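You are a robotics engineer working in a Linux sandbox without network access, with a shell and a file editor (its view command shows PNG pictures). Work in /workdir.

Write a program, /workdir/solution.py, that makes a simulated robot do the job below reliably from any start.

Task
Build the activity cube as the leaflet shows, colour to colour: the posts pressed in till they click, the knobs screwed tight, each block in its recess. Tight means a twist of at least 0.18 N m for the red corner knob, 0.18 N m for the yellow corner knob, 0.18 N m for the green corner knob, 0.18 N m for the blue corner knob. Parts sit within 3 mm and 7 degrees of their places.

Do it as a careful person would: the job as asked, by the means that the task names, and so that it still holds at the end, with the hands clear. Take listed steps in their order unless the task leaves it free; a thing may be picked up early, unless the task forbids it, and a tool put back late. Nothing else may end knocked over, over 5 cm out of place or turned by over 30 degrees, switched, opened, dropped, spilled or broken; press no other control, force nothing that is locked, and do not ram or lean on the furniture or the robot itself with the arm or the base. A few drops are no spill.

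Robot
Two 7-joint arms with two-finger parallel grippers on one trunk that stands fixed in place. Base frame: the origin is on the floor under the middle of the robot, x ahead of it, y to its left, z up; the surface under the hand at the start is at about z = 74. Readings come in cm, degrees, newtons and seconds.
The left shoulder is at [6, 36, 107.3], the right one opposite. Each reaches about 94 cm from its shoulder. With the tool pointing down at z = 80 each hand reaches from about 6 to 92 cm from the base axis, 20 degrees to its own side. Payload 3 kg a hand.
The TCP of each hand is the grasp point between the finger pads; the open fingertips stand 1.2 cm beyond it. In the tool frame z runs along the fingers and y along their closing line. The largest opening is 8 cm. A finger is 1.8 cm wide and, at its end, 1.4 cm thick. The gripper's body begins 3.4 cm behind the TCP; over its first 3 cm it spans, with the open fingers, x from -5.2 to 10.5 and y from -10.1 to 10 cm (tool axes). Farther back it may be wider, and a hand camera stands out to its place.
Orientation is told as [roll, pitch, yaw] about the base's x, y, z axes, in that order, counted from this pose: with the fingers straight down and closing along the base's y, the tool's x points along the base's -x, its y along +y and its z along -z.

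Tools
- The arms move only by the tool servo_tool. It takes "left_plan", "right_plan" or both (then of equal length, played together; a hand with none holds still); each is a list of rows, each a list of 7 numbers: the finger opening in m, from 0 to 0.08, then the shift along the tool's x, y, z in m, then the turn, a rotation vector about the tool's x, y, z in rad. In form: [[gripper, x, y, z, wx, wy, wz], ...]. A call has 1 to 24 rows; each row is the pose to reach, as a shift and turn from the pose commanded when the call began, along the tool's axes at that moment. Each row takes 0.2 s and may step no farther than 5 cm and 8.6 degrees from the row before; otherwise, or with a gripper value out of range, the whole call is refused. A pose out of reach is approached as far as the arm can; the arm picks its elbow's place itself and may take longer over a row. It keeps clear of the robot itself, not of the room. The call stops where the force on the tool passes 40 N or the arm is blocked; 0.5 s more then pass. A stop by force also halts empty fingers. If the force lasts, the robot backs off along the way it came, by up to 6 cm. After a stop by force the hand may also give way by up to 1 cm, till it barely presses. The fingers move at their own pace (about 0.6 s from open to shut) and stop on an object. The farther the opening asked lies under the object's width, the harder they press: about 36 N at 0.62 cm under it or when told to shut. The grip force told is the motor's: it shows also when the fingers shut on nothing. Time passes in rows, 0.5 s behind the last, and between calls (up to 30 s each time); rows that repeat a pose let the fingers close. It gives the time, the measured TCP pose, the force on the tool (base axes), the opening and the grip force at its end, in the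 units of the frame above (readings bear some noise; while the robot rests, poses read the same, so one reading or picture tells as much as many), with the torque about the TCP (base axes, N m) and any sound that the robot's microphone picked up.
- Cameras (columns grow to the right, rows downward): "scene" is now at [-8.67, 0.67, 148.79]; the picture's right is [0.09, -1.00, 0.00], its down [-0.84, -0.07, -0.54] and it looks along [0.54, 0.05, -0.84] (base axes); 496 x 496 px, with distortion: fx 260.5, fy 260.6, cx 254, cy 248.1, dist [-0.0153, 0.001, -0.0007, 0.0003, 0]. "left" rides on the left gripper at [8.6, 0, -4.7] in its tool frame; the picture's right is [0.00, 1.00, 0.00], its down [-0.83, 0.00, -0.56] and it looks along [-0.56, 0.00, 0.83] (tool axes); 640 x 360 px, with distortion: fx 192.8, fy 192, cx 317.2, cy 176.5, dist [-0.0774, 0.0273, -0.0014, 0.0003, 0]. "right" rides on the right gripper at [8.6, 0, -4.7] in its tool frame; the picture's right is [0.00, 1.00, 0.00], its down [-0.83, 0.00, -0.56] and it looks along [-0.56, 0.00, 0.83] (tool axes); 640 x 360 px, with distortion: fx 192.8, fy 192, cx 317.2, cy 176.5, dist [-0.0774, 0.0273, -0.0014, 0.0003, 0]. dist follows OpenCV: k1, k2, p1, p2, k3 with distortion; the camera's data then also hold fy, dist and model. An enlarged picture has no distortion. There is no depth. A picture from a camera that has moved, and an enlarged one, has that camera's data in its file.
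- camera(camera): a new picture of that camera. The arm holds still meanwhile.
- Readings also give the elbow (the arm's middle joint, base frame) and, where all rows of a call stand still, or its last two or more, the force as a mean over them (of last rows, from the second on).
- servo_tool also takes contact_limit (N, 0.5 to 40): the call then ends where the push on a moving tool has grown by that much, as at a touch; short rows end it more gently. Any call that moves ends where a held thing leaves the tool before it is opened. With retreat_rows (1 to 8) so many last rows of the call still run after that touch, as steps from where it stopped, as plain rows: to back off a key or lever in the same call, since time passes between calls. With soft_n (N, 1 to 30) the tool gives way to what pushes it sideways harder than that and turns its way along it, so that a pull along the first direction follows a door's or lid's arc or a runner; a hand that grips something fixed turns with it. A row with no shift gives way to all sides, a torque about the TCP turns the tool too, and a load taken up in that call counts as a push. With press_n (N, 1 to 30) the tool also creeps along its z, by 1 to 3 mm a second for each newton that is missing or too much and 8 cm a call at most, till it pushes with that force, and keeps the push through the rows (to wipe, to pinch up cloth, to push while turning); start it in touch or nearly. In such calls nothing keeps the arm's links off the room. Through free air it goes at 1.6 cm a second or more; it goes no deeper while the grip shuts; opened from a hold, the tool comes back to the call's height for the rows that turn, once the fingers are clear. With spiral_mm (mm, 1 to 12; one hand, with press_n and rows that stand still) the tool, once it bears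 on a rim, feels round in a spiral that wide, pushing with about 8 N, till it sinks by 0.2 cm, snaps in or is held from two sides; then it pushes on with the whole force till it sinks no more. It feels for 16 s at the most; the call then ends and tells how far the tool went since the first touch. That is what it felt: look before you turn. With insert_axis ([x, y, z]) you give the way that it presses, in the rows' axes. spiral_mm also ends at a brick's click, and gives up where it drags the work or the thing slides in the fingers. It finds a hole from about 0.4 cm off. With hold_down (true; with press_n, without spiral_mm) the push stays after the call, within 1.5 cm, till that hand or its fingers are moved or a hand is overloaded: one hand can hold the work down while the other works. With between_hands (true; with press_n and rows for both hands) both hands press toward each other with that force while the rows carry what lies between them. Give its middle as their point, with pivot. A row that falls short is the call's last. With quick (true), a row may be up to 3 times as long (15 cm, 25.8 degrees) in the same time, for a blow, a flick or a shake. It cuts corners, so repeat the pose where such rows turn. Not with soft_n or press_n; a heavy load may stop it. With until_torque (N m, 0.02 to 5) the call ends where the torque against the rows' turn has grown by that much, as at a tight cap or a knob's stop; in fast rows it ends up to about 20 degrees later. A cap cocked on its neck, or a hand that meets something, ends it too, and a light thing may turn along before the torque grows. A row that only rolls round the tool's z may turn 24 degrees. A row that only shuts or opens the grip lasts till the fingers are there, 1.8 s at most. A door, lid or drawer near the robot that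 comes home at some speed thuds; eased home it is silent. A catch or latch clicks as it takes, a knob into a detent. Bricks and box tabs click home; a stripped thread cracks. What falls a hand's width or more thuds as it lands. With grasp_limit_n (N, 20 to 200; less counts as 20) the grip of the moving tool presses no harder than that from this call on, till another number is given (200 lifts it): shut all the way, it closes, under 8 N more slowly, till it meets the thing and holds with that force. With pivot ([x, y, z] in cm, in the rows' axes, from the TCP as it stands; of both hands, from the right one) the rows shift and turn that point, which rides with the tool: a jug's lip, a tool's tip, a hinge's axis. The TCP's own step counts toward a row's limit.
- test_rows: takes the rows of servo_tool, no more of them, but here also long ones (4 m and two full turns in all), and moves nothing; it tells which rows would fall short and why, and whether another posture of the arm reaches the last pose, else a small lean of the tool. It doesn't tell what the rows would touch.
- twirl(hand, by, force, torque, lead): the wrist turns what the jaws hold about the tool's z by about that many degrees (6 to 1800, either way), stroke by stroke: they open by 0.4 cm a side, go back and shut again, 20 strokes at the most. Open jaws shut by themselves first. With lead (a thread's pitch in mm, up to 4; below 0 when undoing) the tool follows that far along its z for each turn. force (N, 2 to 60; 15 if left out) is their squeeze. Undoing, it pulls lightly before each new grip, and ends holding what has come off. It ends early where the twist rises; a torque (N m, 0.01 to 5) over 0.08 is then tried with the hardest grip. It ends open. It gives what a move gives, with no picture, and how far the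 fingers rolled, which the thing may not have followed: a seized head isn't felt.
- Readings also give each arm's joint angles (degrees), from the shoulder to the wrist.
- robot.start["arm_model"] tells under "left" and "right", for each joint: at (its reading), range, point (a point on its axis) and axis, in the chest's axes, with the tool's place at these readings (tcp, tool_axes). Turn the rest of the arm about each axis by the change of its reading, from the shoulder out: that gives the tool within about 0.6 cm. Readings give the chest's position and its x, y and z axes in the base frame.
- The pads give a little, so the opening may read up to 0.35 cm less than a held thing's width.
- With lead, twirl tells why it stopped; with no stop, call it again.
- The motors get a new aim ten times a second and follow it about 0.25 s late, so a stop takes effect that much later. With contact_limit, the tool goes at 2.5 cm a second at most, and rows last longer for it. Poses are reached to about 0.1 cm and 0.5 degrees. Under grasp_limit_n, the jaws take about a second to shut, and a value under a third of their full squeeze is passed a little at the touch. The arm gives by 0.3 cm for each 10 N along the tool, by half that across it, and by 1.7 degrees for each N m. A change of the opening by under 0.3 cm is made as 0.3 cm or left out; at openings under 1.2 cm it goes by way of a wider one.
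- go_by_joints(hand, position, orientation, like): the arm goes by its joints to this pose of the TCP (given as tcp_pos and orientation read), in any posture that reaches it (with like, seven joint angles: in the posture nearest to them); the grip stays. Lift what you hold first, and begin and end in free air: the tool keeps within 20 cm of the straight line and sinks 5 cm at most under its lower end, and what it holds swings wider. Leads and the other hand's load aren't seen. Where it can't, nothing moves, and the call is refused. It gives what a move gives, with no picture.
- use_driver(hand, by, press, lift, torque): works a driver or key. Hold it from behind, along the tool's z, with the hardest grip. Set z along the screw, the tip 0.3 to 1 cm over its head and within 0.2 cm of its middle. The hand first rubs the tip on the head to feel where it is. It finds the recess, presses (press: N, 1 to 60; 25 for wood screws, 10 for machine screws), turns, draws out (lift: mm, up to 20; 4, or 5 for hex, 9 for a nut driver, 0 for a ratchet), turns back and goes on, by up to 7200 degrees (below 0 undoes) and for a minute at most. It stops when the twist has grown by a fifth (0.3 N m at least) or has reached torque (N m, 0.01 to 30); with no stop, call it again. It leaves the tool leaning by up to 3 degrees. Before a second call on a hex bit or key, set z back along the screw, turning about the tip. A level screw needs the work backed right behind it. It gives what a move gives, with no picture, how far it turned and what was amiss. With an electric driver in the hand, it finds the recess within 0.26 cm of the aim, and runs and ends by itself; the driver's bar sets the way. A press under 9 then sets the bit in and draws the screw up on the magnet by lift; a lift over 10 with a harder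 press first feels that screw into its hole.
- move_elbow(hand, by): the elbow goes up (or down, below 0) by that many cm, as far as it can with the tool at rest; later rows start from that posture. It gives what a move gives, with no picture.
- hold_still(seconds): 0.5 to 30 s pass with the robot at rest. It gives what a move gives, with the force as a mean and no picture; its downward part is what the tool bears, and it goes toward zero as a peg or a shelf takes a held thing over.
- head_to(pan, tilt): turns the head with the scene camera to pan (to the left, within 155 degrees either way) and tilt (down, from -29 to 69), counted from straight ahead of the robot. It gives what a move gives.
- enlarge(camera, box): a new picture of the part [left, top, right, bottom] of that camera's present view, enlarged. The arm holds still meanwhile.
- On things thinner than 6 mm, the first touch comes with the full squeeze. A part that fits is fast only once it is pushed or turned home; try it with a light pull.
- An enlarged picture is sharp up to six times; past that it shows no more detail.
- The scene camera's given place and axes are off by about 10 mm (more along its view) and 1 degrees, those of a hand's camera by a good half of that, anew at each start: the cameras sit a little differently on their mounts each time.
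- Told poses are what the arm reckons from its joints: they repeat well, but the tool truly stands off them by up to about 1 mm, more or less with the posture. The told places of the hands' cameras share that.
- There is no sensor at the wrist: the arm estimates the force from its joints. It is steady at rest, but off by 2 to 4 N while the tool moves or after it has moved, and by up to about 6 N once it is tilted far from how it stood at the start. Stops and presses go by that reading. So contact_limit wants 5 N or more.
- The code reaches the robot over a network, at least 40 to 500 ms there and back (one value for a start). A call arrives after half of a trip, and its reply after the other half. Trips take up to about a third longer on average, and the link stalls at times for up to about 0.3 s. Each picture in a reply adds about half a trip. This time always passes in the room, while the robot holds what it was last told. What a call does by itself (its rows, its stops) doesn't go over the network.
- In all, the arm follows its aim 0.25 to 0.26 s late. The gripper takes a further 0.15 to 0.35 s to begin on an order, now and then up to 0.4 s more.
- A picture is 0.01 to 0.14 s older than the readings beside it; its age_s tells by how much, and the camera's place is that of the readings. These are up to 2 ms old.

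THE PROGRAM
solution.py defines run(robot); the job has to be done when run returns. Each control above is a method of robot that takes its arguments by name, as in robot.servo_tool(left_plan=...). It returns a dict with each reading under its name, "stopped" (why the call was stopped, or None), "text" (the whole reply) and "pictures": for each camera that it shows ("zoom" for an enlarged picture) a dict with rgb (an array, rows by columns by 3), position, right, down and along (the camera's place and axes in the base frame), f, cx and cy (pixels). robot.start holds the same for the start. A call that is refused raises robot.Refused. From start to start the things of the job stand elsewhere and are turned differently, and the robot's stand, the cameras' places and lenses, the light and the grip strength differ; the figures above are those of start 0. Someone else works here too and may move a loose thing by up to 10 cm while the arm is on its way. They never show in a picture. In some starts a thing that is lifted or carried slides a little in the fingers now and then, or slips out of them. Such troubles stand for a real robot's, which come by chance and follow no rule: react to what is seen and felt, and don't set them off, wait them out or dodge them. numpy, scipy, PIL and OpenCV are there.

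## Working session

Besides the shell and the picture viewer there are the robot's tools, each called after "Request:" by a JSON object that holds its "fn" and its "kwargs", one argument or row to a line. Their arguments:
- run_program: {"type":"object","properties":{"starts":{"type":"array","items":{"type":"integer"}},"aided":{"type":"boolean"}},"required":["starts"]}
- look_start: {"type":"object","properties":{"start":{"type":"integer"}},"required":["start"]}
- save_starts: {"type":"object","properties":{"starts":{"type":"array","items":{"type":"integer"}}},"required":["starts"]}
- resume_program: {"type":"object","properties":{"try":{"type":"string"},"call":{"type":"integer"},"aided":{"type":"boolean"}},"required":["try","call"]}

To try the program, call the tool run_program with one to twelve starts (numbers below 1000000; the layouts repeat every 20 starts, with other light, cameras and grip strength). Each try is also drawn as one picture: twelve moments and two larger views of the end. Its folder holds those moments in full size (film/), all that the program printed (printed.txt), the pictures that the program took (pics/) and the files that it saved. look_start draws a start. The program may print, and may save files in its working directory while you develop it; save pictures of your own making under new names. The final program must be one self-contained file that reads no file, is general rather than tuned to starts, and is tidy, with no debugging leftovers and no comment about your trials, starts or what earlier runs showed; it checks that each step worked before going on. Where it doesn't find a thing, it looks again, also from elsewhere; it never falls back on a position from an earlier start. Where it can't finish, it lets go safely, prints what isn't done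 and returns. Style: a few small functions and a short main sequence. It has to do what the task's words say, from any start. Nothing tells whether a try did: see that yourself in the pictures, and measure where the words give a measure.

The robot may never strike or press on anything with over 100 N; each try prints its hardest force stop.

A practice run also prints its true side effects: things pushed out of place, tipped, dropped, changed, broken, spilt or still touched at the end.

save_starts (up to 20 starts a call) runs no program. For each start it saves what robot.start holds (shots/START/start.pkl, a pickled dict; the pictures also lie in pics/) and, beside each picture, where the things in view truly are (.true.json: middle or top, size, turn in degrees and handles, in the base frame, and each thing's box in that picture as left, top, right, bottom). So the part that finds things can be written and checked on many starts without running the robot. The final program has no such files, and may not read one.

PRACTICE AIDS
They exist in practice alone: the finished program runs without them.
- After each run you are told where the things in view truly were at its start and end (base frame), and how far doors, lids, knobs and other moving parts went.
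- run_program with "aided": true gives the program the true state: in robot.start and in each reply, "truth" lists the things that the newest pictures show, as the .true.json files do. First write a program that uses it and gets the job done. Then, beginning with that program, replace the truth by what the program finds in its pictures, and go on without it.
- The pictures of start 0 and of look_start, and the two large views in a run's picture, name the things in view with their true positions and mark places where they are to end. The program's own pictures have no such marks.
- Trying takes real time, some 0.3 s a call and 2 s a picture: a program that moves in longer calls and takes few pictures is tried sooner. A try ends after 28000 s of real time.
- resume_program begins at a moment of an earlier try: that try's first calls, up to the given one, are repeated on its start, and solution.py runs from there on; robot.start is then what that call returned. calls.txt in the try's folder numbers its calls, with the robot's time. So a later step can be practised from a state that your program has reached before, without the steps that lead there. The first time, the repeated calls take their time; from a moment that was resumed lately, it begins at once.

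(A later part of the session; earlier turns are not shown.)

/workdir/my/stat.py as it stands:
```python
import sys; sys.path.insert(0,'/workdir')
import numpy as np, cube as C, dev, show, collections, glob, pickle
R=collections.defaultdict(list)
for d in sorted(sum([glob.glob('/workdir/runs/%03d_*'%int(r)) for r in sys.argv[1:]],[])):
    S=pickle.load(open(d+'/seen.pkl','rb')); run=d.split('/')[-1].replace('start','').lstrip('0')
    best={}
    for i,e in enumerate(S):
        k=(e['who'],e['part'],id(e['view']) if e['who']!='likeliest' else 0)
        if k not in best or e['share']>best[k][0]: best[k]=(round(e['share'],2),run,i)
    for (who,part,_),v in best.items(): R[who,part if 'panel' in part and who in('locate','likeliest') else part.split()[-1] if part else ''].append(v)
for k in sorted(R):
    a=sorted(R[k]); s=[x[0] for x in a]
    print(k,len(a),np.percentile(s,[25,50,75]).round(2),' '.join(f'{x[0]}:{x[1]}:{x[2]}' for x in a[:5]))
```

```bash
cd /workdir; cat dev.py; ./lg.sh runs/028_*; python my/stat.py 28
```

```text
"""logging wrapper"""
import sys,pickle,time,os,cv2,numpy as np
sys.path.insert(0,'/workdir')
import cube as C
np.set_printoptions(suppress=True,precision=2,linewidth=200)
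LOG=[];SEEN=[];T=[0]
def log(*a): LOG.append('%4d '%T[0]+' '.join(str(x) for x in a))
def wrap(owner,name,after):
    f=getattr(owner,name)
    def g(*a,**k):
        r=f(*a,**k); after(r,sys._getframe(1),*a,**k); return r
    setattr(owner,name,g)
_call=C.Arm.call
def call(self,name,**k):
    try: return _call(self,name,**k)
    finally:
        r=self.reply; T[0]=r['time_s']
        extra=[l for l in r['text'].split('\n') if not l.startswith(('time_s','left','right','chest','head','stop'))]
        opt={a:b for a,b in k.items() if 'plan' not in a and a!='hand'}
        st=(r['stopped'] or '').replace('the force on the tool changed by as much as was asked','TOUCH').replace('; the commanded pose is now the measured one','')
        if 'TOUCH' in st: st=st[:st.index('TOUCH')+5]
        line=(self.side[0],name[:5],opt or '',r[self.side+'_tcp_pos'],r[self.side+'_orientation'],'F',r[self.side+'_contact_force'],'w',self.width,st[:200],extra or '')
        log('!' if (st and 'TOUCH' not in st) or extra else ('.' if opt else ' '),*line)
C.Arm.call=call
def after_fit(r,fr,view,shape,guess,slack=None,hidden=(),reach=None):
    who=fr.f_code.co_name
    while who in('seek','<genexpr>'): fr=fr.f_back; who=fr.f_code.co_name
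    if who in('calibrate',): return
    log('  fit',who,len(SEEN),C.step_of(r[0])[[0,1,2,5]] if who!='in_hand' else '','d',C.step_of(C.inv(guess)@r[0]),round(r[1],2))
    SEEN.append(dict(who=who,view=pack(view),shape=shape,guess=guess,pose=r[0],hidden=list(hidden),slack=slack,share=r[1],part=PART[0]))
_vinit=C.View.__init__
def vinit(s,p,fix,gain=1): _vinit(s,p,fix,gain); s.raw,s.gain=np.uint8(p['rgb']),gain
C.View.__init__=vinit
def pack(v):
    if not hasattr(v,'packed'): v.packed=dict(png=cv2.imencode('.jpg',v.raw,[cv2.IMWRITE_JPEG_QUALITY,97,cv2.IMWRITE_JPEG_SAMPLING_FACTOR,cv2.IMWRITE_JPEG_SAMPLING_FACTOR_444])[1],told=v.told,pose=v.pose,f=v.f,centre=v.centre,gain=v.gain)
    return v.packed
def unpack(d,M=C):
    p=d['told']; return M.View(dict(rgb=cv2.imdecode(d['png'],1),position=p[:3,3],right=p[:3,0],down=p[:3,1],along=p[:3,2],f=d['f'],cx=d['centre'][0]+.5,cy=d['centre'][1]+.5),C.inv(p)@d['pose'],d.get('gain',1))
PART=['']
N=[0];STATES=[];MARK=False
def freeze(b):
    r=b.left.robot
    for o in (b.left,b.right,b.head): o.robot=None
    keep=[a.reply for a in b.arms]
    for a in b.arms: a.reply={k:v for k,v in a.reply.items() if k!='pictures'}
    try: return pickle.dumps(b)
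    finally:
        for o in (b.left,b.right,b.head): o.robot=r
        for a,k in zip(b.arms,keep): a.reply=k
class Counter:
    def __init__(s,r): s._r=r
    def __getattr__(s,n):
        v=getattr(s._r,n)
        if n in('start','Refused') or not callable(v): return v
        def g(*a,**k): N[0]+=1; return v(*a,**k)
        return g
def resumed(folder,index):
    """main that goes on from a saved state"""
    st=pickle.load(open(folder+'/states.pkl','rb'))[index]
    def main(robot):
        b=pickle.loads(st['bench'])
        for o in (b.left,b.right,b.head): o.robot=robot
        N[0]=st['call']
        names=[p.name for p in C.PARTS]
        C.build(b,C.PARTS[names.index(st['part']):])
    return main
def hook():
    wrap(C,'fit',after_fit)
    wrap(C,'astray',lambda r,fr,b,a,p,s: log('=  astray' if r else '   sits',p.name,C.step_of(C.inv(b.cube@s)@max(SEEN[-2:],key=lambda e:e['share'])['pose']),round(max(e['share'] for e in SEEN[-2:]),2)))
    wrap(C,'in_hand',lambda r,fr,a,p,h,d: log('=  held',p.name,C.step_of(r@C.inv(h)),d))
    wrap(C,'lift_between',lambda r,fr,s: log('   lift',round(r,2)))
    wrap(C,'likeliest',lambda r,fr,c,*a: log('   likeliest',type(c[0]).__name__,None if r is None else C.step_of(r)[[0,1,5]]))
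    wrap(C.Arm,'calibrate',lambda r,fr,s,*a: log('=  calib',s.side,C.step_of(s.fix),C.step_of(r),s.gain))
    wrap(C.Arm,'insert',lambda r,fr,a,h,t,*_: log('=  insert',PART[0],r,C.step_of(C.inv(t)@a.pose@h)))
    f=C.install
    def install(b,p):
        PART[0]=p.name; b.right.play([np.zeros(6)]) if MARK else None; log('= ',p.name,'call',N[0])
        STATES.append(dict(call=N[0],part=p.name,bench=freeze(b))); return f(b,p)
    C.install=install
    C.print=lambda *a: (log('!!',*a),print('%d'%T[0],PART[0],*a))
def run(robot,main=None):
    hook(); t=time.process_time()
    try: (main or C.run)(Counter(robot))
    finally:
        print('cpu',round(time.process_time()-t))
        open('log.txt','w').write('\n'.join(LOG)+'\n'); pickle.dump(SEEN,open('seen.pkl','wb')); pickle.dump(STATES,open('states.pkl','wb'))
## runs/028_start30 1758 s
snap 22; snap 17; snap 17; snap 22; tight 2157; tight 1; tight 2650; tight 2; tight 2113; 1590 yellow knob: Setback: it did not get tight; 1638 yellow knob likeliest Arm [51.56 17.19 17.27]; 1656 yellow knob likeliest Head None; 1656 yellow knob likeliest Arm None; 1656 yellow knob: Setback: it is not to be seen; 1673 yellow knob likeliest Head None; 1673 yellow knob likeliest Arm [51.64 17.13 16.23]; 1689 yellow knob likeliest Head None; 1689 yellow knob likeliest Arm None; 1689 yellow knob: Setback: it is not to be seen; 1706 yellow knob likeliest Head None; 1706 yellow knob likeliest Arm [51.61 17.17 16.1 ]; 1724 yellow knob likeliest Head None; 1724 yellow knob likeliest Arm None; 1724 yellow knob: Setback: it is not to be seen; 1741 yellow knob likeliest Head None; 1741 yellow knob likeliest Arm [51.57 17.13 26.84]; 1758 yellow knob likeliest Head None; 1758 yellow knob likeliest Arm None; 1758 yellow knob: Setback: it is not to be seen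; 1758 yellow knob: Stopped, as it is not to be seen. Not done: yellow knob, red knob, yellow block, green block, blue block, red block
## runs/028_start34 1614 s
snap 12; snap 12; snap 17; snap 22; tight 2061; tight 1; tight 2034; tight 2; 1013 yellow knob held [0.0, -0.04, 0.38, -0.07, 0.0, -0.01]; tight 2130; tight 1; tight 2061; tight 2; 1465 yellow block press; 1468 yellow block spiral  [-0.11, -0.03, -0.6]']; 1558 blue block press; 1561 blue block spiral  [-0.2, 0.1, -0.73]']; 1600 red block press; 1603 red block spiral  [-0.02, 0.07, -0.6]']
## runs/028_start40 1635 s
snap 17; snap 12; snap 22; snap 22; tight 2101; tight 1; tight 2331; tight 31; tight 0; tight 1990; tight 1; tight 2067; tight 2; 1576 blue block press; 1579 blue block spiral  [0.08, 0.07, -0.66]']
## runs/028_start41 1844 s
snap 12; snap 12; snap 26; snap 17; tight 2116; tight 0; tight 2124; tight 1; 1123 yellow knob: w 2.62 stopped in row 5 (right hand): the force on the tool passed its limit at 40 N (the readings are from after the stop) ; 1125 yellow knob press; tight 2094; tight 1; 1359 red knob press; tight 2118; tight 327; tight 32; tight 0; 1681 yellow block press; 1685 yellow block spiral  [0.18, -0.02, -0.78]']; 1733 green block press; 1779 blue block press; 1781 blue block spiral  [0.05, 0.04, -0.62]']; 1831 red block press
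## runs/028_start42 1738 s
snap 22; snap 12; snap 12; 225 red post press; snap 17; 361 purple panel: w 0.0 stopped in row 11 (right hand): the held thing left the tool ; 361 purple panel: Setback: it slipped out of the fingers; 393 purple panel held [-0.02, -0.05, 0.39, -0.08, -0.0, 0.03]; 400 purple panel press; 418 purple panel spiral  [-0.52, -0.38, -0.68]'];  419 =  insert purple panel False [ 0.19 -0.44  7.66  1.09  0.51  2.69]; 423 purple panel held [-0.23, -0.02, 0.3, 0.03, -4.8, -0.06]; tight 2053; tight 1; tight 2099; tight 1; tight 2286; tight 229; tight 1; tight 2280; tight 285; tight 1; 1610 yellow block press; 1725 red block press; 1728 red block spiral  [-0.09, -0.1, -0.66]']
## runs/028_start43  746 s
snap 12; snap 12; snap 17; snap 12; 291 pink panel press; 307 pink panel spiral  [0.57, 0.22, -1.12]'];  309 =  insert pink panel False [-0.27  0.5   6.97 -1.32  0.49  3.93]; 313 pink panel held [0.15, 0.0, -0.43, -0.04, 3.56, 0.03]; 325 pink panel press; 330 pink panel spiral  [1.39, 0.05, -1.49]'];  332 =  insert pink panel False [-0.07  1.37  6.97 -0.66  0.58  0.  ]; 351 pink panel press; 367 pink panel spiral  [0.19, 0.21, -0.06]'];  367 =  insert pink panel False [ 0.19  0.21  1.74 -0.3   0.2  -1.09]; 370 pink panel: Setback: it cannot be made out in the hand; 417 pink panel likeliest Arm [ 57.51 -24.93  -3.15]; 461 pink panel held [0.0, 0.08, 0.3, 0.14, 0.0, 0.04]; 475 pink panel press; 483 pink panel spiral  [0.9, 0.0, -0.8]'];  486 =  insert pink panel False [ 0.01  0.86  4.9  -2.4   0.14  0.84]; 506 pink panel press; 525 pink panel spiral  [0.16, 0.23, -0.02]'];  526 =  insert pink panel False [ 0.25  0.23  0.88 -0.1  -0.1   0.19]; 528 pink panel: Setback: it cannot be made out in the hand; 578 pink panel likeliest Arm [ 59.03 -27.07   6.42]; 611 pink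 panel likeliest Arm [ 57.15 -24.87 -32.37]; 625 pink panel: Setback: it is not to be seen; 653 pink panel likeliest Head None; 653 pink panel likeliest Arm [ 57.53 -24.49 -32.17]; 677 pink panel likeliest Head None; 677 pink panel likeliest Arm None; 677 pink panel: Setback: it is not to be seen; 721 pink panel likeliest Arm None; 746 pink panel likeliest Arm None; 746 pink panel: Setback: it is not to be seen; 746 pink panel: Stopped, as it is not to be seen. Not done: pink panel, teal panel, purple panel, orange panel, lid, blue knob, green knob
## runs/028_start44 1543 s
snap 17; snap 17; snap 22; snap 17; tight 2101; tight 1; tight 2098; tight 1; tight 2016; tight 2; 1188 red knob held [-0.01, -0.08, 0.3, 0.02, 0.0, -0.0]; tight 2099; tight 1; 1483 blue block press; 1485 blue block spiral  [-0.02, 0.04, -0.59]']; 1527 red block press; 1532 red block spiral  [-0.3, 0.0, -0.77]']
## runs/028_start45 1825 s
snap 12; snap 26; snap 22; snap 26; tight 2055; tight 2; tight 2166; tight 224; tight 581; tight 1; 1170 yellow knob press; tight 2291; tight 1; tight 2066; tight 363; tight 1
## runs/028_start46  607 s
135 blue post held [0.0, 0.07, 0.22, -0.02, 0.0, 0.14]; snap 17; snap 22; snap  8; 266 red post: w 0.0 stopped in row 7 (right hand): the held thing left the tool ; 266 red post: Setback: it slipped out of the fingers; 305 red post likeliest Arm [ 56.84 -36.1  -15.88]; 333 red post: Setback: the fingers did not close on it; 377 red post likeliest Arm [ 56.69 -36.31   1.58]; 411 red post likeliest Arm [45.09 27.65 27.5 ]; 422 red post: Setback: it is not to be seen; 465 red post likeliest Arm [ 56.8  -36.19  -7.63]; 499 red post likeliest Arm [44.31 28.81 32.37]; 510 red post: Setback: it is not to be seen; 553 red post likeliest Arm [44.29 28.78 32.46]; 587 red post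 likeliest Arm [ 56.71 -36.31   1.4 ]; 598 red post: Setback: it is not to be seen; 602 red post: Stopped, as it is not to be seen. Not done: red post, pink panel, teal panel, purple panel, orange panel, lid, blue knob, 
## runs/028_start47  703 s
snap  8; snap 17; snap 17; 237 red post press; 240 red post spiral  [-0.12, -0.08, -0.84]']; snap 26; 395 purple panel: w 0.0 stopped in row 8 (right hand): the held thing left the tool ; 395 purple panel: Setback: it slipped out of the fingers; 421 purple panel: w 0.0 stopped in row 10 (right hand): the held thing left the tool ; 421 purple panel: Setback: it slipped out of the fingers; 459 purple panel likeliest Arm [ 58.24 -17.81  41.83]; 499 purple panel likeliest Arm [ 56.1  -19.57  38.11]; 512 purple panel: Setback: it is not to be seen; 551 purple panel likeliest Arm [ 58.24 -17.82  41.88]; 591 purple panel likeliest Arm [ 56.01 -19.63  41.61]; 600 purple panel: Setback: it is not to be seen; 644 purple panel likeliest Arm [ 58.25 -17.81  41.85]; 685 purple panel likeliest Arm [ 56.03 -19.64  41.57]; 693 purple panel: Setback: it is not to be seen; 696 purple panel: Stopped, as it is not to be seen. Not done: purple panel, orange panel, lid, blue knob, green knob, yellow knob, red knob,
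## runs/028_start48 1562 s
snap 26; snap 22; snap 22; snap 17; tight 2124; tight 2; tight 2061; tight 2; tight 2074; tight 2; tight 2061; tight 1; 1472 green block press
## runs/028_start49 1622 s
snap 22; snap 26; 193 yellow post held [0.0, -0.0, 0.24, 0.04, 0.0, -0.04]; snap 12; snap 12; tight 2065; tight 1; tight 2074; tight 0; 972 yellow knob press; tight 2069; tight 2; tight 2337; tight 483; tight 1; 1485 yellow block press; 1490 yellow block spiral  [0.23, -0.17, -0.77]']; 1532 green block press; 1535 green block spiral  [0.04, 0.07, -0.62]']; 1609 red block press; 1611 red block spiral  [-0.04, 0.07, -0.61]']
('astray', 'block') 32 [0.98 0.99 1.  ] 0.92:28_48:187 0.93:28_40:150 0.95:28_34:136 0.97:28_41:201 0.97:28_44:150
('astray', 'lid') 9 [0.96 0.98 0.98] 0.94:28_40:106 0.95:28_45:95 0.96:28_48:141 0.97:28_41:147 0.98:28_30:103
('astray', 'panel') 38 [0.93 0.96 0.97] 0.82:28_30:92 0.83:28_47:58 0.85:28_48:75 0.85:28_49:90 0.86:28_30:69
('in_hand', 'block') 32 [0.79 0.95 0.99] 0.58:28_41:229 0.73:28_41:197 0.74:28_40:157 0.75:28_44:177 0.75:28_45:167
('in_hand', 'knob') 35 [0.84 0.88 0.91] 0.69:28_48:175 0.77:28_34:122 0.79:28_49:166 0.8:28_41:180 0.8:28_45:126
('in_hand', 'lid') 9 [0.89 0.9  0.9 ] 0.76:28_49:132 0.87:28_48:138 0.89:28_34:87 0.9:28_30:97 0.9:28_40:102
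('in_hand', 'panel') 46 [0.82 0.9  0.97] 0.16:28_43:200 0.19:28_43:203 0.28:28_43:58 0.3:28_43:61 0.52:28_43:193
('in_hand', 'post') 47 [0.85 0.93 1.  ] 0.73:28_45:36 0.76:28_43:32 0.76:28_47:16 0.76:28_47:31 0.77:28_41:32
('likeliest', '') 12 [0.94 0.97 1.  ] 0.51:28_46:3 0.82:28_44:1 0.91:28_45:1 0.95:28_30:1 0.95:28_47:0
('likeliest', 'block') 32 [0.98 1.   1.  ] 0.83:28_40:152 0.89:28_45:141 0.94:28_49:169 0.95:28_44:140 0.95:28_48:189
('likeliest', 'knob') 35 [0.96 1.   1.  ] 0.89:28_48:160 0.92:28_48:143 0.92:28_48:170 0.94:28_45:106 0.96:28_34:94
('likeliest', 'lid') 9 [0.71 0.95 0.97] 0.42:28_44:94 0.53:28_45:87 0.71:28_34:84 0.81:28_40:97 0.95:28_48:133
('likeliest', 'orange panel') 9 [0.83 0.83 0.89] 0.71:28_40:85 0.83:28_30:82 0.83:28_34:72 0.83:28_41:115 0.83:28_48:110
('likeliest', 'pink panel') 11 [0.67 0.77 0.79] 0.62:28_43:36 0.63:28_47:36 0.66:28_44:37 0.68:28_30:36 0.7:28_41:35
('likeliest', 'post') 48 [0.83 0.89 0.95] 0.49:28_45:20 0.7:28_40:29 0.72:28_46:29 0.74:28_44:11 0.76:28_41:27
('likeliest', 'purple panel') 10 [0.81 0.82 0.91] 0.7:28_44:69 0.71:28_34:61 0.81:28_30:71 0.81:28_40:74 0.82:28_41:93
('likeliest', 'teal panel') 10 [0.61 0.66 0.77] 0.5:28_41:70 0.55:28_30:58 0.61:28_44:55 0.62:28_40:60 0.64:28_47:47
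('locate', 'block') 32 [1. 1. 1.] 0.98:28_45:142 0.99:28_34:160 1.0:28_34:127 1.0:28_34:138 1.0:28_34:149
('locate', 'knob') 53 [0.39 0.89 0.95] 0.31:28_30:165 0.32:28_30:347 0.33:28_30:190 0.33:28_30:240 0.35:28_30:277
('locate', 'lid') 9 [0.97 0.97 0.98] 0.95:28_48:134 0.96:28_40:98 0.97:28_30:95 0.97:28_34:85 0.97:28_45:88
('locate', 'orange panel') 10 [0.69 0.82 0.85] 0.63:28_49:98 0.68:28_41:117 0.68:28_49:106 0.71:28_48:112 0.81:28_40:86
('locate', 'pink panel') 38 [0.36 0.46 0.72] 0.13:28_43:306 0.28:28_43:331 0.28:28_43:471 0.3:28_43:289 0.31:28_43:357
('locate', 'post') 83 [0.34 0.97 0.99] 0.23:28_46:43 0.23:28_46:303 0.26:28_46:453 0.27:28_46:154 0.27:28_46:227
('locate', 'purple panel') 36 [0.26 0.3  0.72] 0.2:28_47:120 0.2:28_47:218 0.21:28_47:315 0.22:28_47:97 0.22:28_47:333
('locate', 'teal panel') 10 [0.82 0.84 0.86] 0.7:28_41:77 0.82:28_42:61 0.82:28_44:59 0.82:28_48:66 0.84:28_47:50
('reach_for', 'block') 32 [0.99 1.   1.  ] 0.95:28_41:226 0.95:28_42:190 0.95:28_45:154 0.95:28_48:213 0.97:28_34:161
('reach_for', 'knob') 35 [0.9  0.94 0.96] 0.57:28_41:177 0.64:28_48:164 0.75:28_41:185 0.8:28_41:158 0.81:28_48:154
('reach_for', 'lid') 9 [0.99 0.99 1.  ] 0.98:28_40:99 0.99:28_30:96 0.99:28_41:140 0.99:28_44:100 0.99:28_48:135
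('reach_for', 'panel') 43 [0.78 0.85 0.91] 0.53:28_43:177 0.66:28_34:74 0.72:28_45:43 0.73:28_48:55 0.74:28_49:49
('reach_for', 'post') 49 [0.99 1.   1.  ] 0.4:28_46:117 0.94:28_34:14 0.94:28_34:22 0.95:28_34:31 0.99:28_30:5
('track', '') 16 [1. 1. 1.] 1.0:28_30:2 1.0:28_34:2 1.0:28_40:2 1.0:28_41:2 1.0:28_42:2
('track', 'block') 64 [0.92 0.94 0.96] 0.84:28_48:214 0.84:28_49:205 0.86:28_40:177 0.87:28_45:166 0.89:28_42:185
('track', 'knob') 35 [0.91 0.92 0.94] 0.87:28_48:155 0.89:28_40:128 0.9:28_30:125 0.9:28_34:97 0.9:28_40:110
('track', 'lid') 18 [0.97 0.98 0.98] 0.95:28_40:104 0.96:28_40:96 0.96:28_45:94 0.96:28_48:140 0.97:28_34:91
('track', 'panel') 82 [0.97 0.98 0.99] 0.95:28_40:77 0.95:28_42:51 0.95:28_42:104 0.95:28_49:84 0.96:28_34:41
('track', 'post') 47 [0.94 0.98 0.99] 0.9:28_34:23 0.9:28_41:30 0.91:28_40:24 0.92:28_42:32 0.92:28_45:27
```

```bash
cd /workdir; awk '/=  yellow knob call/{f=1} f' runs/028_start30/log.txt | grep -v "^ *[0-9]* *r servo" | grep -v fit | head -50 | cut -c1-330; echo; awk '/=  yellow knob call/{f=1} f' runs/028_start41/log.txt | head -40 | cut -c1-260
```

```text
1003 =  yellow knob call 403
1009 . r go_by {'position': [42, -45, 105], 'orientation': [0, 0, 0], 'like': [-14, -30, 0, 152, 0, 58, -14]} [41.98, -45.01, 104.98] [-0.1, -0.1, -0.1] F [-0.7, -0.8, 0.3] w 3.96  
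1009    likeliest Head [ 51.95 -37.41   2.27]
1017    lift 0.11
1020 . r servo {'contact_limit': 10} [52.14, -37.49, 75.88] [-0.1, 0.2, 90.1] F [-1.4, -0.3, 0.4] w 4.26  
1029 =  held yellow knob [ 0.01  0.14  0.11 -0.01  0.   -0.01] False
1037 . r servo {'contact_limit': 8} [56.39, -6.38, 88.38] [0.4, 0.4, 90.0] F [-0.3, -0.7, 0.0] w 2.62 stopped in row 9 (right hand): TOUCH 
1037 =  insert yellow knob True [-0.01 -0.    0.86  0.41  0.2  -0.33]
1041 . r servo {'press_n': 7} [56.53, -6.71, 88.06] [-0.5, 0.0, -40.2] F [-1.8, -8.4, 7.5] w 2.62  
1105 ! r twirl {'by': 1800, 'lead': 1.25, 'torque': 0.3} [56.41, -6.57, 87.8] [-0.9, 0.0, -100.6] F [0.4, 1.6, 0.6] w 4.14  ['fingers rolled: 960.0', 'strokes: 6']
1168 ! r twirl {'by': 1800, 'lead': 1.25, 'torque': 0.3} [56.4, -6.61, 87.6] [-0.7, 0.6, -101.0] F [-0.2, 0.5, -0.3] w 4.12  ['fingers rolled: 900.0', 'strokes: 6']
1207 ! r twirl {'by': 1800, 'lead': 1.25, 'torque': 0.3} [56.37, -6.65, 87.61] [0.5, 0.5, -2.9] F [-0.1, 0.6, -1.0] w 4.08 the twist at the wrist rose to the torque asked for ['fingers rolled: 253.0', 'strokes: 4']
1222 ! r twirl {'by': 30, 'lead': 1.25, 'torque': 0.2} [56.39, -6.63, 87.73] [0.0, 0.5, -31.9] F [0.1, 0.7, -0.4] w 4.08  ['fingers rolled: 30.0', 'strokes: 2']
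1285 ! r twirl {'by': 1800, 'lead': 1.25, 'torque': 0.3} [56.38, -6.64, 87.61] [-0.8, 0.6, -101.3] F [-0.1, -0.4, -0.2] w 4.03  ['fingers rolled: 790.0', 'strokes: 5']
1355 ! r twirl {'by': 1800, 'lead': 1.25, 'torque': 0.25} [56.42, -6.65, 87.78] [0.6, 1.1, -13.5] F [1.0, 0.4, -0.6] w 4.13  ['fingers rolled: 599.0', 'strokes: 6']
1422 ! r twirl {'by': 1800, 'lead': 1.25, 'torque': 0.25} [55.78, -6.4, 87.91] [-1.4, 0.0, -132.5] F [0.7, 0.3, -0.3] w 4.07  ['fingers rolled: 452.0', 'strokes: 7']
1450 ! r twirl {'by': 1800, 'lead': 1.25, 'torque': 0.25} [55.78, -6.4, 87.91] [-1.4, 0.0, -132.6] F [0.7, 0.2, -0.3] w 2.57 the arm has no room for the strokes ['fingers rolled: 2.0', 'strokes: 5']
1477 ! r twirl {'by': 1800, 'lead': 1.25, 'torque': 0.25} [55.77, -6.4, 87.91] [-1.3, 0.0, -132.7] F [0.8, 0.4, -0.6] w 2.57 the arm has no room for the strokes ['fingers rolled: 2.0', 'strokes: 5']
1505 ! r twirl {'by': 1800, 'lead': 1.25, 'torque': 0.25} [55.77, -6.4, 87.92] [-1.2, 0.0, -132.7] F [0.4, 0.5, -0.5] w 2.57 the arm has no room for the strokes ['fingers rolled: 2.0', 'strokes: 5']
1534 ! r twirl {'by': 1800, 'lead': 1.25, 'torque': 0.25} [55.77, -6.4, 87.92] [-1.1, 0.0, -132.8] F [0.4, 0.8, -0.6] w 2.57 the arm has no room for the strokes ['fingers rolled: 2.0', 'strokes: 5']
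1562 ! r twirl {'by': 1800, 'lead': 1.25, 'torque': 0.25} [55.77, -6.41, 87.91] [-1.1, 0.0, -132.9] F [0.7, 0.3, -0.8] w 2.57 the arm has no room for the strokes ['fingers rolled: 2.0', 'strokes: 5']
1590 ! r twirl {'by': 1800, 'lead': 1.25, 'torque': 0.25} [55.76, -6.41, 87.91] [-1.0, 0.0, -133.0] F [0.7, 0.3, -0.9] w 2.56 the arm has no room for the strokes ['fingers rolled: 2.0', 'strokes: 5']
1590 !! Setback: it did not get tight
1592 =  yellow knob call 446
1604 . r go_by {'position': [42, -45, 105], 'orientation': [0, 0, 0], 'like': [-14, -30, 0, 152, 0, 58, -14]} [41.99, -44.96, 104.99] [-0.2, 0.1, 0.0] F [0.0, 0.8, -0.9] w 3.96  
1604    likeliest Head [ 50.57  18.61 -12.01]
1608   l servo  [50.54, 18.63, 91.99] [-0.2, -0.2, -102.3] F [1.1, 0.6, -0.9] w 4.19  
1610   l servo  [50.59, 18.69, 84.75] [0.2, 0.2, -101.5] F [2.1, 0.3, -1.2] w 4.19  
1611   l servo  [50.61, 18.7, 92.0] [0.2, 0.2, -101.5] F [2.6, -1.1, -2.4] w 4.19  
1612   l servo  [50.96, 18.77, 92.02] [0.2, 0.2, -105.7] F [0.6, -2.3, -1.9] w 4.19  
1614   l servo  [51.07, 18.86, 84.81] [-0.1, 0.0, -105.6] F [1.8, -1.1, -2.8] w 4.19  
1616   l servo  [51.04, 18.88, 100.04] [-0.1, 0.1, -105.6] F [1.3, -1.8, -1.8] w 4.19  
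1620   l servo  [41.94, 45.0, 104.86] [-0.4, 0.2, 0.4] F [2.0, 0.0, 0.6] w 4.19  
1620 . l go_by {'position': [42, 45, 105], 'orientation': [0, 0, 0], 'like': [14, -30, 0, 152, 0, 58, 14]} [42.03, 45.02, 104.97] [0.0, 0.2, -0.1] F [1.9, 0.3, -1.0] w 4.19  
1620    likeliest Head [ 52.16  18.7  -11.33]
1625   l servo  [52.19, 18.79, 92.12] [0.0, 0.2, -101.1] F [2.5, -1.2, -2.0] w 4.19  
1627   l servo  [52.17, 18.59, 84.79] [0.2, -0.3, -101.6] F [-0.2, 0.6, -1.9] w 4.19  
1629   l servo  [52.21, 18.61, 91.95] [0.2, -0.3, -101.6] F [3.4, -1.0, -1.1] w 4.19  
1631   l servo  [50.95, 18.85, 92.02] [0.3, 0.1, -73.6] F [2.0, -1.9, -1.4] w 4.19  
1632   l servo  [50.8, 18.91, 84.81] [-0.2, 0.2, -73.8] F [2.2, -0.6, -2.0] w 4.19  
1634   l servo  [50.83, 18.94, 100.05] [-0.1, 0.2, -73.8] F [1.5, 0.3, -1.7] w 4.19  
1637   l servo  [41.88, 44.96, 104.82] [-0.2, 0.0, 0.3] F [2.6, 0.4, -1.7] w 4.19  
1638 . l go_by {'position': [42, 45, 105], 'orientation': [0, 0, 0], 'like': [14, -30, 0, 152, 0, 58, 14]} [41.99, 44.96, 104.98] [-0.1, 0.0, 0.3] F [2.0, 1.3, -1.7] w 4.19  
1638    likeliest Arm [51.56 17.19 17.27]
1642   l servo  [51.46, 17.37, 92.04] [0.0, 0.3, -73.1] F [2.0, -0.3, -2.3] w 4.19  
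1644   l servo  [51.54, 17.0, 84.68] [-0.1, -0.2, -72.6] F [0.0, 0.4, -1.4] w 4.19  
1646   l servo  [51.52, 17.0, 92.01] [-0.1, -0.2, -72.6] F [2.7, -0.1, -2.2] w 4.19  
1648   l servo  [50.93, 18.89, 92.07] [0.2, 0.2, -105.2] F [2.8, -1.2, -1.6] w 4.19  
1649   l servo  [50.88, 18.91, 84.69] [-0.1, -0.3, -105.0] F [1.6, -2.4, -1.6] w 4.19  
1651   l servo  [50.82, 18.91, 100.07] [-0.1, -0.3, -105.0] F [2.9, 1.2, -0.8] w 4.19  

1082 =  yellow knob call 405
1084   r servo  [62.52, -4.41, 99.99] [0.0, 0.1, 16.6] F [0.7, -0.7, -1.4] w 3.94  
1088   r servo  [41.9, -44.94, 105.06] [-0.1, -0.2, -0.1] F [0.5, 0.6, -1.0] w 3.94  
1089 . r go_by {'position': [42, -45, 105], 'orientation': [0, 0, 0], 'like': [-14, -30, 0, 152, 0, 58, -14]} [42.06, -45.0, 105.04] [-0.1, -0.1, -0.1] F [1.0, 1.0, -0.8] w 3.94  
1089   fit likeliest 164 [ 44.42 -36.99  74.4  -43.94] d [ 0.01  0.02  0.    0.    0.   -6.44] 1.0
1089    likeliest Head [ 44.42 -36.99 -43.94]
1094   r servo  [44.27, -37.0, 92.02] [0.3, 0.0, 91.2] F [0.4, -1.0, -1.2] w 4.22  
1096   r servo  [44.52, -36.93, 84.78] [-0.3, 0.0, 91.1] F [0.5, -0.5, -1.6] w 4.22  
1096   fit locate 165 [ 44.56 -37.18  74.4   89.7 ] d [ 0.02  0.06  0.    0.    0.   -1.36] 0.76
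1096   fit locate 166 [ 44.56 -37.17  74.4   89.69] d [ 0.02  0.06  0.    0.    0.   -1.37] 0.76
1096   fit locate 167 [ 44.57 -37.18  74.4   88.13] d [ 0.    0.06  0.    0.    0.   10.57] 0.77
1096   fit locate 168 [ 44.54 -37.17  74.4   93.95] d [  0.04   0.07   0.     0.     0.   -10.61] 0.78
1096   fit locate 169 [ 44.42 -39.19  74.4   68.56] d [-0.  0.  0.  0.  0. -0.] 0.0
1096   fit locate 170 [ 44.56 -37.17  74.4   89.63] d [ 1.93  0.61  0.    0.    0.   21.07] 0.76
1096   fit locate 171 [ 44.42 -39.19  74.4   55.06] d [-0.  0.  0.  0.  0. -0.] 0.0
1096   fit locate 172 [ 44.42 -39.19  74.4   82.06] d [0. 0. 0. 0. 0. 0.] 0.0
1096   fit locate 173 [ 47.62 -33.99  74.4   91.06] d [ 0. -0.  0.  0.  0. -0.] 0.0
1096   fit locate 174 [ 47.62 -33.99  74.4   91.06] d [ 0. -0.  0.  0.  0. -0.] 0.0
1096   fit locate 175 [ 47.62 -33.99  74.4   77.56] d [ 0.  0.  0.  0.  0. -0.] 0.0
1096   fit locate 176 [ 47.62 -33.99  74.4  104.56] d [ 0.  0.  0.  0.  0. -0.] 0.0
1098   r servo  [44.52, -37.21, 84.76] [0.3, -0.1, 94.0] F [0.9, 0.8, -0.6] w 4.22  
1099   r servo  [44.61, -37.11, 78.77] [-0.2, -0.1, 93.9] F [1.9, -0.5, -1.5] w 4.22  
1099   fit reach_for 177 [ 44.6  -37.2   74.4   81.93] d [ -0.04  -0.05   0.     0.     0.   -12.02] 0.57
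1099    lift -0.06
1102   r servo  [44.59, -37.26, 78.34] [-0.2, -0.1, 82.0] F [0.2, -0.1, -0.4] w 4.22  
1103   r servo  [44.6, -37.15, 78.33] [-0.2, -0.1, 82.0] F [0.2, -0.4, -0.6] w 4.22  
1105   r servo  [44.6, -37.2, 78.29] [-0.2, -0.1, 82.0] F [-0.2, 0.5, -0.6] w 4.22  
1107 . r servo {'contact_limit': 10} [44.58, -37.21, 75.77] [0.3, 0.0, 82.0] F [1.2, 0.0, -0.5] w 4.22  
1109   r servo  [44.58, -37.21, 75.77] [0.3, 0.0, 82.0] F [1.2, 0.0, -0.5] w 2.62  
1112   r servo  [44.55, -37.21, 91.48] [0.3, -0.1, 82.0] F [0.9, -0.6, -0.8] w 2.62  
1115   r servo  [48.95, -5.09, 91.17] [0.1, 0.4, 93.2] F [0.8, -0.5, -1.6] w 2.62  
1117   r servo  [48.89, -5.15, 90.78] [0.0, -0.2, 93.2] F [2.2, 0.3, -0.9] w 2.62  
1117   fit track 178 [55.45  1.9  73.98  2.87] d [ 0.18 -0.18 -0.02  0.    0.   -0.4 ] 0.95
1117   fit in_hand 179  d [ 0.01  0.01 -0.08  0.01 -0.   -0.02] 0.79
1117   fit in_hand 180  d [ 0.01  0.01 -0.58  0.   -0.   -0.02] 0.8
1117   fit in_hand 181  d [-0.    0.09 -0.54 -0.01 -0.    0.01] 0.21
1117   fit in_hand 182  d [ 0.  0.  0.  0. -0. -0.] 0.0
1117 =  held yellow knob [ 0.01  0.01 -0.08  0.01 -0.   -0.02] False
1119   r servo  [48.97, -5.2, 88.6] [-0.2, 0.2, 92.7] F [1.5, -0.2, -1.0] w 2.62  
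1121   r servo  [48.97, -5.21, 88.6] [-0.2, 0.2, 92.7] F [1.5, -0.2, -0.9] w 2.62  
```

```bash
cd /workdir; awk '/=  pink panel call/{f=1} f' runs/028_start43/log.txt | head -120 | cut -c1-230; ls runs/028_start43 runs/028_start43/film
```

```text
 253 =  pink panel call 164
 255   r servo  [54.17, 10.76, 99.63] [0.1, 0.0, -0.6] F [1.6, -0.6, 1.2] w 3.6  
 259   r servo  [41.8, -44.97, 105.03] [-0.1, -0.1, -0.5] F [-0.1, -0.8, 1.5] w 3.6  
 260 . r go_by {'position': [42, -45, 105], 'orientation': [0, 0, 0], 'like': [-14, -30, 0, 152, 0, 58, -14]} [42.01, -45.01, 105.05] [-0.1, -0.2, 0.1] F [0.2, -0.5, 1.6] w 3.6  
 260   fit likeliest 36 [ 58.27 -21.67  74.4   -0.14] d [ 0.07 -0.07  0.    0.    0.   -0.14] 0.62
 260   fit likeliest 37 [ 58.29 -21.66  74.4   -0.16] d [-0.75  0.23  0.    0.    0.    8.84] 0.62
 260    likeliest Head [ 58.27 -21.67  -0.14]
 265   r servo  [51.22, -21.58, 91.91] [0.5, -0.2, 90.0] F [0.0, -2.3, 1.8] w 2.2  
 266   r servo  [51.31, -21.66, 89.96] [-0.1, 0.2, 89.8] F [0.4, -1.3, 2.1] w 2.2  
 266   fit locate 38 [ 58.28 -21.25  74.4   -0.11] d [0.01 0.02 0.   0.   0.   0.03] 0.85
 267   r servo  [58.38, -21.32, 90.02] [-0.2, -0.2, 89.8] F [0.3, -1.1, 0.7] w 2.2  
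 269   r servo  [58.17, -21.23, 84.85] [0.1, -0.2, 89.8] F [-0.4, -0.9, 1.6] w 2.2  
 269   fit reach_for 39 [ 58.3  -21.21  74.4   -0.21] d [ 0.02  0.04  0.    0.    0.   -0.1 ] 0.84
 269    lift -0.02
 271   r servo  [58.3, -21.23, 84.44] [0.0, 0.3, 89.8] F [-0.9, -0.1, 1.9] w 2.2  
 273 . r servo {'contact_limit': 10} [58.3, -21.26, 81.86] [0.1, 0.3, 89.8] F [-0.6, 0.2, 1.3] w 2.2  
 275   r servo  [58.31, -21.28, 81.87] [0.0, -0.2, 89.8] F [-0.1, 0.4, 1.6] w 0.59  
 278   r servo  [58.31, -21.21, 97.57] [0.0, -0.2, 89.8] F [-0.3, -1.0, 0.0] w 0.59  
 281   r servo  [61.01, 14.78, 97.24] [-0.3, 0.2, -0.6] F [0.5, -0.6, 0.7] w 0.59  
 282   r servo  [60.99, 14.71, 94.51] [0.3, 0.2, -0.5] F [1.1, -0.5, 1.6] w 0.59  
 282   fit track 40 [60.9   3.87 74.03 -0.73] d [-0.02  0.01  0.03  0.    0.   -0.07] 0.98
 282   fit in_hand 41  d [ 0.04  0.03  0.13 -0.04 -0.    0.1 ] 0.85
 282   fit in_hand 42  d [ 0.03  0.03 -0.37 -0.04  0.    0.1 ] 0.85
 282   fit in_hand 43  d [ 0.03  0.07 -0.29  0.03  0.   -0.19] 0.83
 282   fit in_hand 44  d [ 0.    0.07 -0.65  0.03 -0.   -0.14] 0.78
 282 =  held pink panel [ 0.04  0.03  0.13 -0.04 -0.    0.1 ] False
 285   r servo  [60.93, 10.67, 94.62] [-0.3, 0.2, -1.0] F [0.5, -0.5, 1.1] w 0.59  
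 286   r servo  [61.01, 10.59, 92.5] [0.2, 0.7, -0.5] F [0.2, -0.6, 1.1] w 0.59  
 289 . r servo {'contact_limit': 8} [61.04, 10.63, 91.77] [0.1, 0.6, -0.5] F [2.0, -1.2, 0.9] w 0.59 stopped in row 12 (right hand): TOUCH 
 291 . r servo {'press_n': 8} [61.09, 10.65, 91.73] [0.2, 0.9, -0.5] F [3.0, -1.8, 6.8] w 0.59  
 307 ! r servo {'press_n': 8, 'spiral_mm': 3} [61.66, 10.88, 90.6] [0.3, 1.8, 3.3] F [-4.1, 0.9, 8.9] w 0.59  ['the right tool went since the first touch: [0.57, 0.22, -1.12]']
 309 . r servo {'contact_limit': 8} [61.66, 10.85, 90.59] [0.5, 1.6, 3.3] F [-3.5, 0.4, 2.3] w 0.59 stopped in row 6 (right hand): TOUCH 
 309 =  insert pink panel False [-0.27  0.5   6.97 -1.32  0.49  3.93]
 311   r servo  [61.76, 10.72, 97.46] [0.0, 1.7, 3.5] F [0.2, -1.3, 0.0] w 0.59  
 312   r servo  [61.05, 14.67, 97.45] [0.0, 0.2, -0.4] F [0.6, -1.3, 1.0] w 0.59  
 313   r servo  [61.0, 14.82, 94.7] [0.1, 0.2, -0.8] F [0.0, -1.1, 1.6] w 0.59  
 313   fit track 45 [60.77  4.11 73.99  2.19] d [-0.13  0.23 -0.01  0.    0.    2.93] 0.97
 313   fit in_hand 46  d [ 0.15  0.   -0.43 -0.04  3.56  0.03] 0.62
 313   fit in_hand 47  d [ 0.2   0.02 -0.04 -0.01  3.66 -0.1 ] 0.58
 313   fit in_hand 48  d [ 0.17  0.03 -0.39 -0.01  2.32 -0.09] 0.53
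 313   fit in_hand 49  d [ 0.15  0.04 -0.75 -0.01  1.08 -0.08] 0.51
 313 =  held pink panel [ 0.15  0.   -0.43 -0.04  3.56  0.03] True
 316   r servo  [60.62, 10.83, 94.08] [-0.2, -3.2, 2.3] F [-1.0, -0.1, 2.1] w 0.59  
 317   r servo  [60.9, 10.85, 92.57] [0.0, -2.9, 2.2] F [2.9, -1.1, 9.3] w 0.59  
 318   r servo  [60.79, 10.88, 92.15] [-0.1, -2.9, 2.3] F [2.7, -2.1, 8.6] w 0.59  
 319   r servo  [60.73, 10.83, 92.03] [0.0, -2.9, 2.2] F [2.6, -1.4, 8.3] w 0.59  
 321   r servo  [60.73, 10.83, 92.02] [0.0, -2.9, 2.2] F [2.6, -1.3, 8.3] w 0.59  
 323 . r servo {'contact_limit': 8} [60.83, 10.85, 91.78] [0.2, -3.0, 2.2] F [3.5, -1.7, 4.5] w 0.59 stopped in row 10 (right hand): TOUCH 
 325 . r servo {'press_n': 8} [60.73, 10.86, 91.67] [0.2, -2.8, 2.3] F [4.1, -1.6, 7.6] w 0.59  
 330 ! r servo {'press_n': 8, 'spiral_mm': 4} [62.15, 10.91, 90.15] [0.4, -3.0, 2.3] F [1.6, -1.5, 2.6] w 0.59 stopped in row 5 (right hand): it sank and bears again, or is held from two sides ['the right tool went since the first
 332 . r servo {'contact_limit': 8} [62.13, 10.93, 90.13] [0.5, -2.6, 2.3] F [0.4, -1.7, 1.7] w 0.59 stopped in row 6 (right hand): TOUCH 
 332 =  insert pink panel False [-0.07  1.37  6.97 -0.66  0.58  0.  ]
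 333   r servo  [62.09, 10.91, 97.47] [0.4, -3.1, 2.3] F [0.1, -0.6, 0.8] w 0.59  
 334   r servo  [60.53, 14.97, 97.51] [-0.1, -3.1, 2.3] F [0.2, -0.9, 0.6] w 0.59  
 336   r servo  [60.52, 14.99, 94.13] [0.0, -3.1, 2.3] F [0.3, -1.2, 0.8] w 0.59  
 336   fit track 50 [60.78  4.12 74.02  2.34] d [0.01 0.01 0.02 0.   0.   0.14] 0.98
 336   fit in_hand 51  d [ 0.    0.1  -0.36 -0.17  0.    0.04] 0.27
 336   fit in_hand 52  d [ 0.    0.13 -0.2  -0.16  0.    0.03] 0.26
 336   fit in_hand 53  d [ 0.    0.14 -0.28 -0.15  0.    0.02] 0.28
 336   fit in_hand 54  d [ 0.    0.14 -0.17 -0.19  0.    0.03] 0.27
 336   fit in_hand 55  d [ 0.11  0.1  -0.31 -0.17  1.21  0.04] 0.27
 336   fit in_hand 56  d [ 0.11  0.12 -0.21 -0.16  0.86  0.03] 0.28
 336   fit in_hand 57  d [ 0.08  0.14 -0.32 -0.15  1.12  0.02] 0.28
 336   fit in_hand 58  d [ 0.05  0.13 -0.19 -0.2   1.15  0.04] 0.28
 339   r servo  [60.52, 14.97, 97.49] [0.0, -3.1, 2.3] F [-0.7, -1.2, 0.6] w 0.59  
 341   r servo  [58.32, -21.25, 97.57] [-0.1, 0.3, 90.0] F [0.6, 0.2, 0.4] w 0.59  
 343   r servo  [58.32, -21.33, 85.81] [-0.1, 0.2, 89.9] F [-0.3, -0.8, 2.1] w 0.59  
 343   fit in_hand 59  d [ 0.    0.18 -0.17 -0.17 -0.    0.05] 0.25
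 343   fit in_hand 60  d [ 0.    0.19 -0.13 -0.2  -0.    0.08] 0.2
 343   fit in_hand 61  d [ 0.    0.22 -0.04 -0.19 -0.    0.05] 0.3
 343   fit in_hand 62  d [ 0.    0.23 -0.21 -0.19  0.    0.04] 0.23
 343   fit in_hand 63  d [ 0.15  0.18 -0.31 -0.18  1.03  0.08] 0.29
 343   fit in_hand 64  d [ 0.11  0.2   0.2  -0.2   2.21  0.05] 0.29
 343   fit in_hand 65  d [ 0.08  0.2  -0.18 -0.19  1.17  0.06] 0.27
 343   fit in_hand 66  d [ 0.07  0.23 -0.24 -0.18  1.05  0.  ] 0.25
 345   r servo  [58.32, -21.26, 84.83] [-0.1, 0.2, 89.4] F [-0.2, 0.2, 2.2] w 0.59  
 349 . r servo {'contact_limit': 8} [58.37, -21.23, 83.68] [-0.1, 0.2, 89.4] F [-0.6, -0.1, 1.9] w 0.59 stopped in row 14 (right hand): TOUCH 
 351 . r servo {'press_n': 8} [58.35, -21.21, 83.68] [-0.2, 0.3, 89.4] F [-1.8, -0.5, 8.3] w 0.59  
 367 ! r servo {'press_n': 8, 'spiral_mm': 3} [58.52, -21.01, 83.6] [0.2, 0.6, 88.7] F [-3.4, -1.7, 10.0] w 0.59  ['the right tool went since the first touch: [0.19, 0.21, -0.06]']
 367 =  insert pink panel False [ 0.19  0.21  1.74 -0.3   0.2  -1.09]
 370   r servo  [58.53, -21.02, 83.61] [0.2, 0.6, 88.5] F [-1.0, -0.7, 1.4] w 2.01  
 370 !! Setback: it cannot be made out in the hand
 371   r servo  [58.53, -21.02, 83.61] [0.2, 0.6, 88.5] F [-1.1, -0.5, 1.5] w 3.41  
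 371 =  pink panel call 220
 373   r servo  [58.39, -21.04, 99.64] [0.0, 0.5, 89.5] F [0.0, -0.6, 1.1] w 3.41  
 377   r servo  [41.96, -44.96, 104.96] [0.2, -0.2, 0.2] F [0.7, -0.5, 0.9] w 3.41  
 377 . r go_by {'position': [42, -45, 105], 'orientation': [0, 0, 0], 'like': [-14, -30, 0, 152, 0, 58, -14]} [41.98, -45.06, 105.04] [0.2, -0.2, 0.3] F [0.9, -0.4, 0.8] w 3.41  
 377   fit likeliest 67 [ 59.24 -24.65  74.4    6.9 ] d [-0.56  0.35  0.    0.    0.    6.9 ] 0.41
 377   fit likeliest 68 [ 60.11 -24.99  74.4   -5.01] d [0.11 0.03 0.   0.   0.   3.99] 0.17
 377   fit likeliest 69 [ 60.08 -25.01  74.4   -4.8 ] d [0.08 0.   0.   0.   0.   4.2 ] 0.18
 377   fit likeliest 70 [ 59.25 -24.66  74.4    6.9 ] d [-0.55  0.34  0.    0.    0.    6.9 ] 0.41
 377   fit likeliest 71 [ 60.14 -25.02  74.4   -5.27] d [-0.06 -0.03  0.    0.    0.    3.73] 0.19
 377   fit likeliest 72 [ 60.02 -25.    74.4   -5.89] d [0.22 0.03 0.   0.   0.   3.11] 0.18
 377    likeliest Head [ 59.24 -24.65   6.9 ]
 384   r servo  [52.35, -25.53, 91.83] [0.5, 0.2, 96.7] F [-1.0, -1.3, 2.2] w 2.2  
 385   r servo  [52.35, -25.49, 89.92] [-0.4, -0.2, 96.6] F [-0.6, -0.5, 2.2] w 2.2  
 385   fit locate 73 [ 58.78 -23.8   74.4    2.77] d [-0.08 -0.14  0.    0.    0.   -4.13] 0.53
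 385   fit locate 74 [ 58.78 -23.8   74.4    2.77] d [-0.08 -0.14  0.    0.    0.   -4.13] 0.52
 385   fit locate 75 [ 58.76 -23.48  74.4    2.77] d [-0.15  0.11  0.    0.    0.   31.86] 0.4
 385   fit locate 76 [ 58.94 -23.65  74.4   41.37] d [ 0.07 -0.06  0.    0.    0.   -1.53] 0.03
 385   fit locate 77 [ 58.8  -24.16  74.4    2.88] d [ 0.16  1.69  0.    0.    0.   -4.02] 0.47
 385   fit locate 78 [ 58.8  -24.18  74.4    2.93] d [ 0.16  1.66  0.    0.    0.   -3.98] 0.48
 385   fit locate 79 [ 58.89 -25.92  74.4  -29.86] d [ 0.08 -0.04  0.    0.    0.   -0.77] 0.05
 385   fit locate 80 [ 59.02 -26.27  74.4   37.82] d [-0.15 -0.43  0.    0.    0.   -5.08] 0.07
 385   fit locate 81 [ 58.72 -22.61  74.4    2.97] d [-0.04 -0.97  0.    0.    0.   -3.93] 0.35
 385   fit locate 82 [ 58.78 -23.79  74.4    2.77] d [-0.12 -2.15  0.    0.    0.   -4.13] 0.53
 385   fit locate 83 [ 58.64 -21.65  74.4  -29.1 ] d [0. 0. 0. 0. 0. 0.] 0.0
 385   fit locate 84 [ 58.98 -21.49  74.4   35.39] d [ 0.36 -0.11  0.    0.    0.   -7.52] 0.04
 387   r servo  [52.34, -25.52, 91.97] [-0.4, -0.2, 96.6] F [0.0, 0.1, 1.3] w 2.2  
 388   r servo  [51.73, -24.08, 92.02] [0.1, 0.3, 93.0] F [-0.5, -1.2, 1.0] w 2.2  
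 389   r servo  [51.82, -24.14, 89.94] [0.0, -0.2, 92.6] F [-0.8, -0.7, 1.5] w 2.2  
 389   fit locate 85 [ 58.86 -23.77  74.4    3.66] d [0.08 0.03 0.   0.   0.   0.89] 0.48
 389   fit locate 86 [ 58.86 -23.77  74.4    3.66] d [0.08 0.03 0.   0.   0.   0.89] 0.48
 389   fit locate 87 [ 58.74 -23.8   74.4  -31.16] d [-0.04 -0.02  0.    0.    0.    2.07] 0.03
 389   fit locate 88 [ 58.98 -23.96  74.4   31.6 ] d [ 0.06 -0.25  0.    0.    0.   -7.17] 0.11
 389   fit locate 89 [ 58.86 -23.76  74.4    3.65] d [-0.03 -2.16  0.    0.    0.    0.88] 0.48
 389   fit locate 90 [ 58.85 -23.72  74.4    3.58] d [-0.03 -2.12  0.    0.    0.    0.81] 0.45
 389   fit locate 91 [ 58.78 -21.6   74.4  -33.23] d [0. 0. 0. 0. 0. 0.] 0.0
 389   fit locate 92 [ 59.33 -21.88  74.4   34.35] d [ 0.25 -0.57  0.    0.    0.   -4.42] 0.06
 389   fit locate 93 [ 58.86 -23.78  74.4    3.66] d [ 0.08  2.04  0.    0.    0.   -7.68] 0.48
runs/028_start43:
calls.txt
film
film.png
log.txt
pics
printed.txt
seen.pkl
solution.py
states.pkl

runs/028_start43/film:
00_0s.png
01_21s.png
02_61s.png
03_89s.png
04_117s.png
05_170s.png
06_213s.png
07_308s.png
08_387s.png
09_484s.png
10_689s.png
11_749s.png
```

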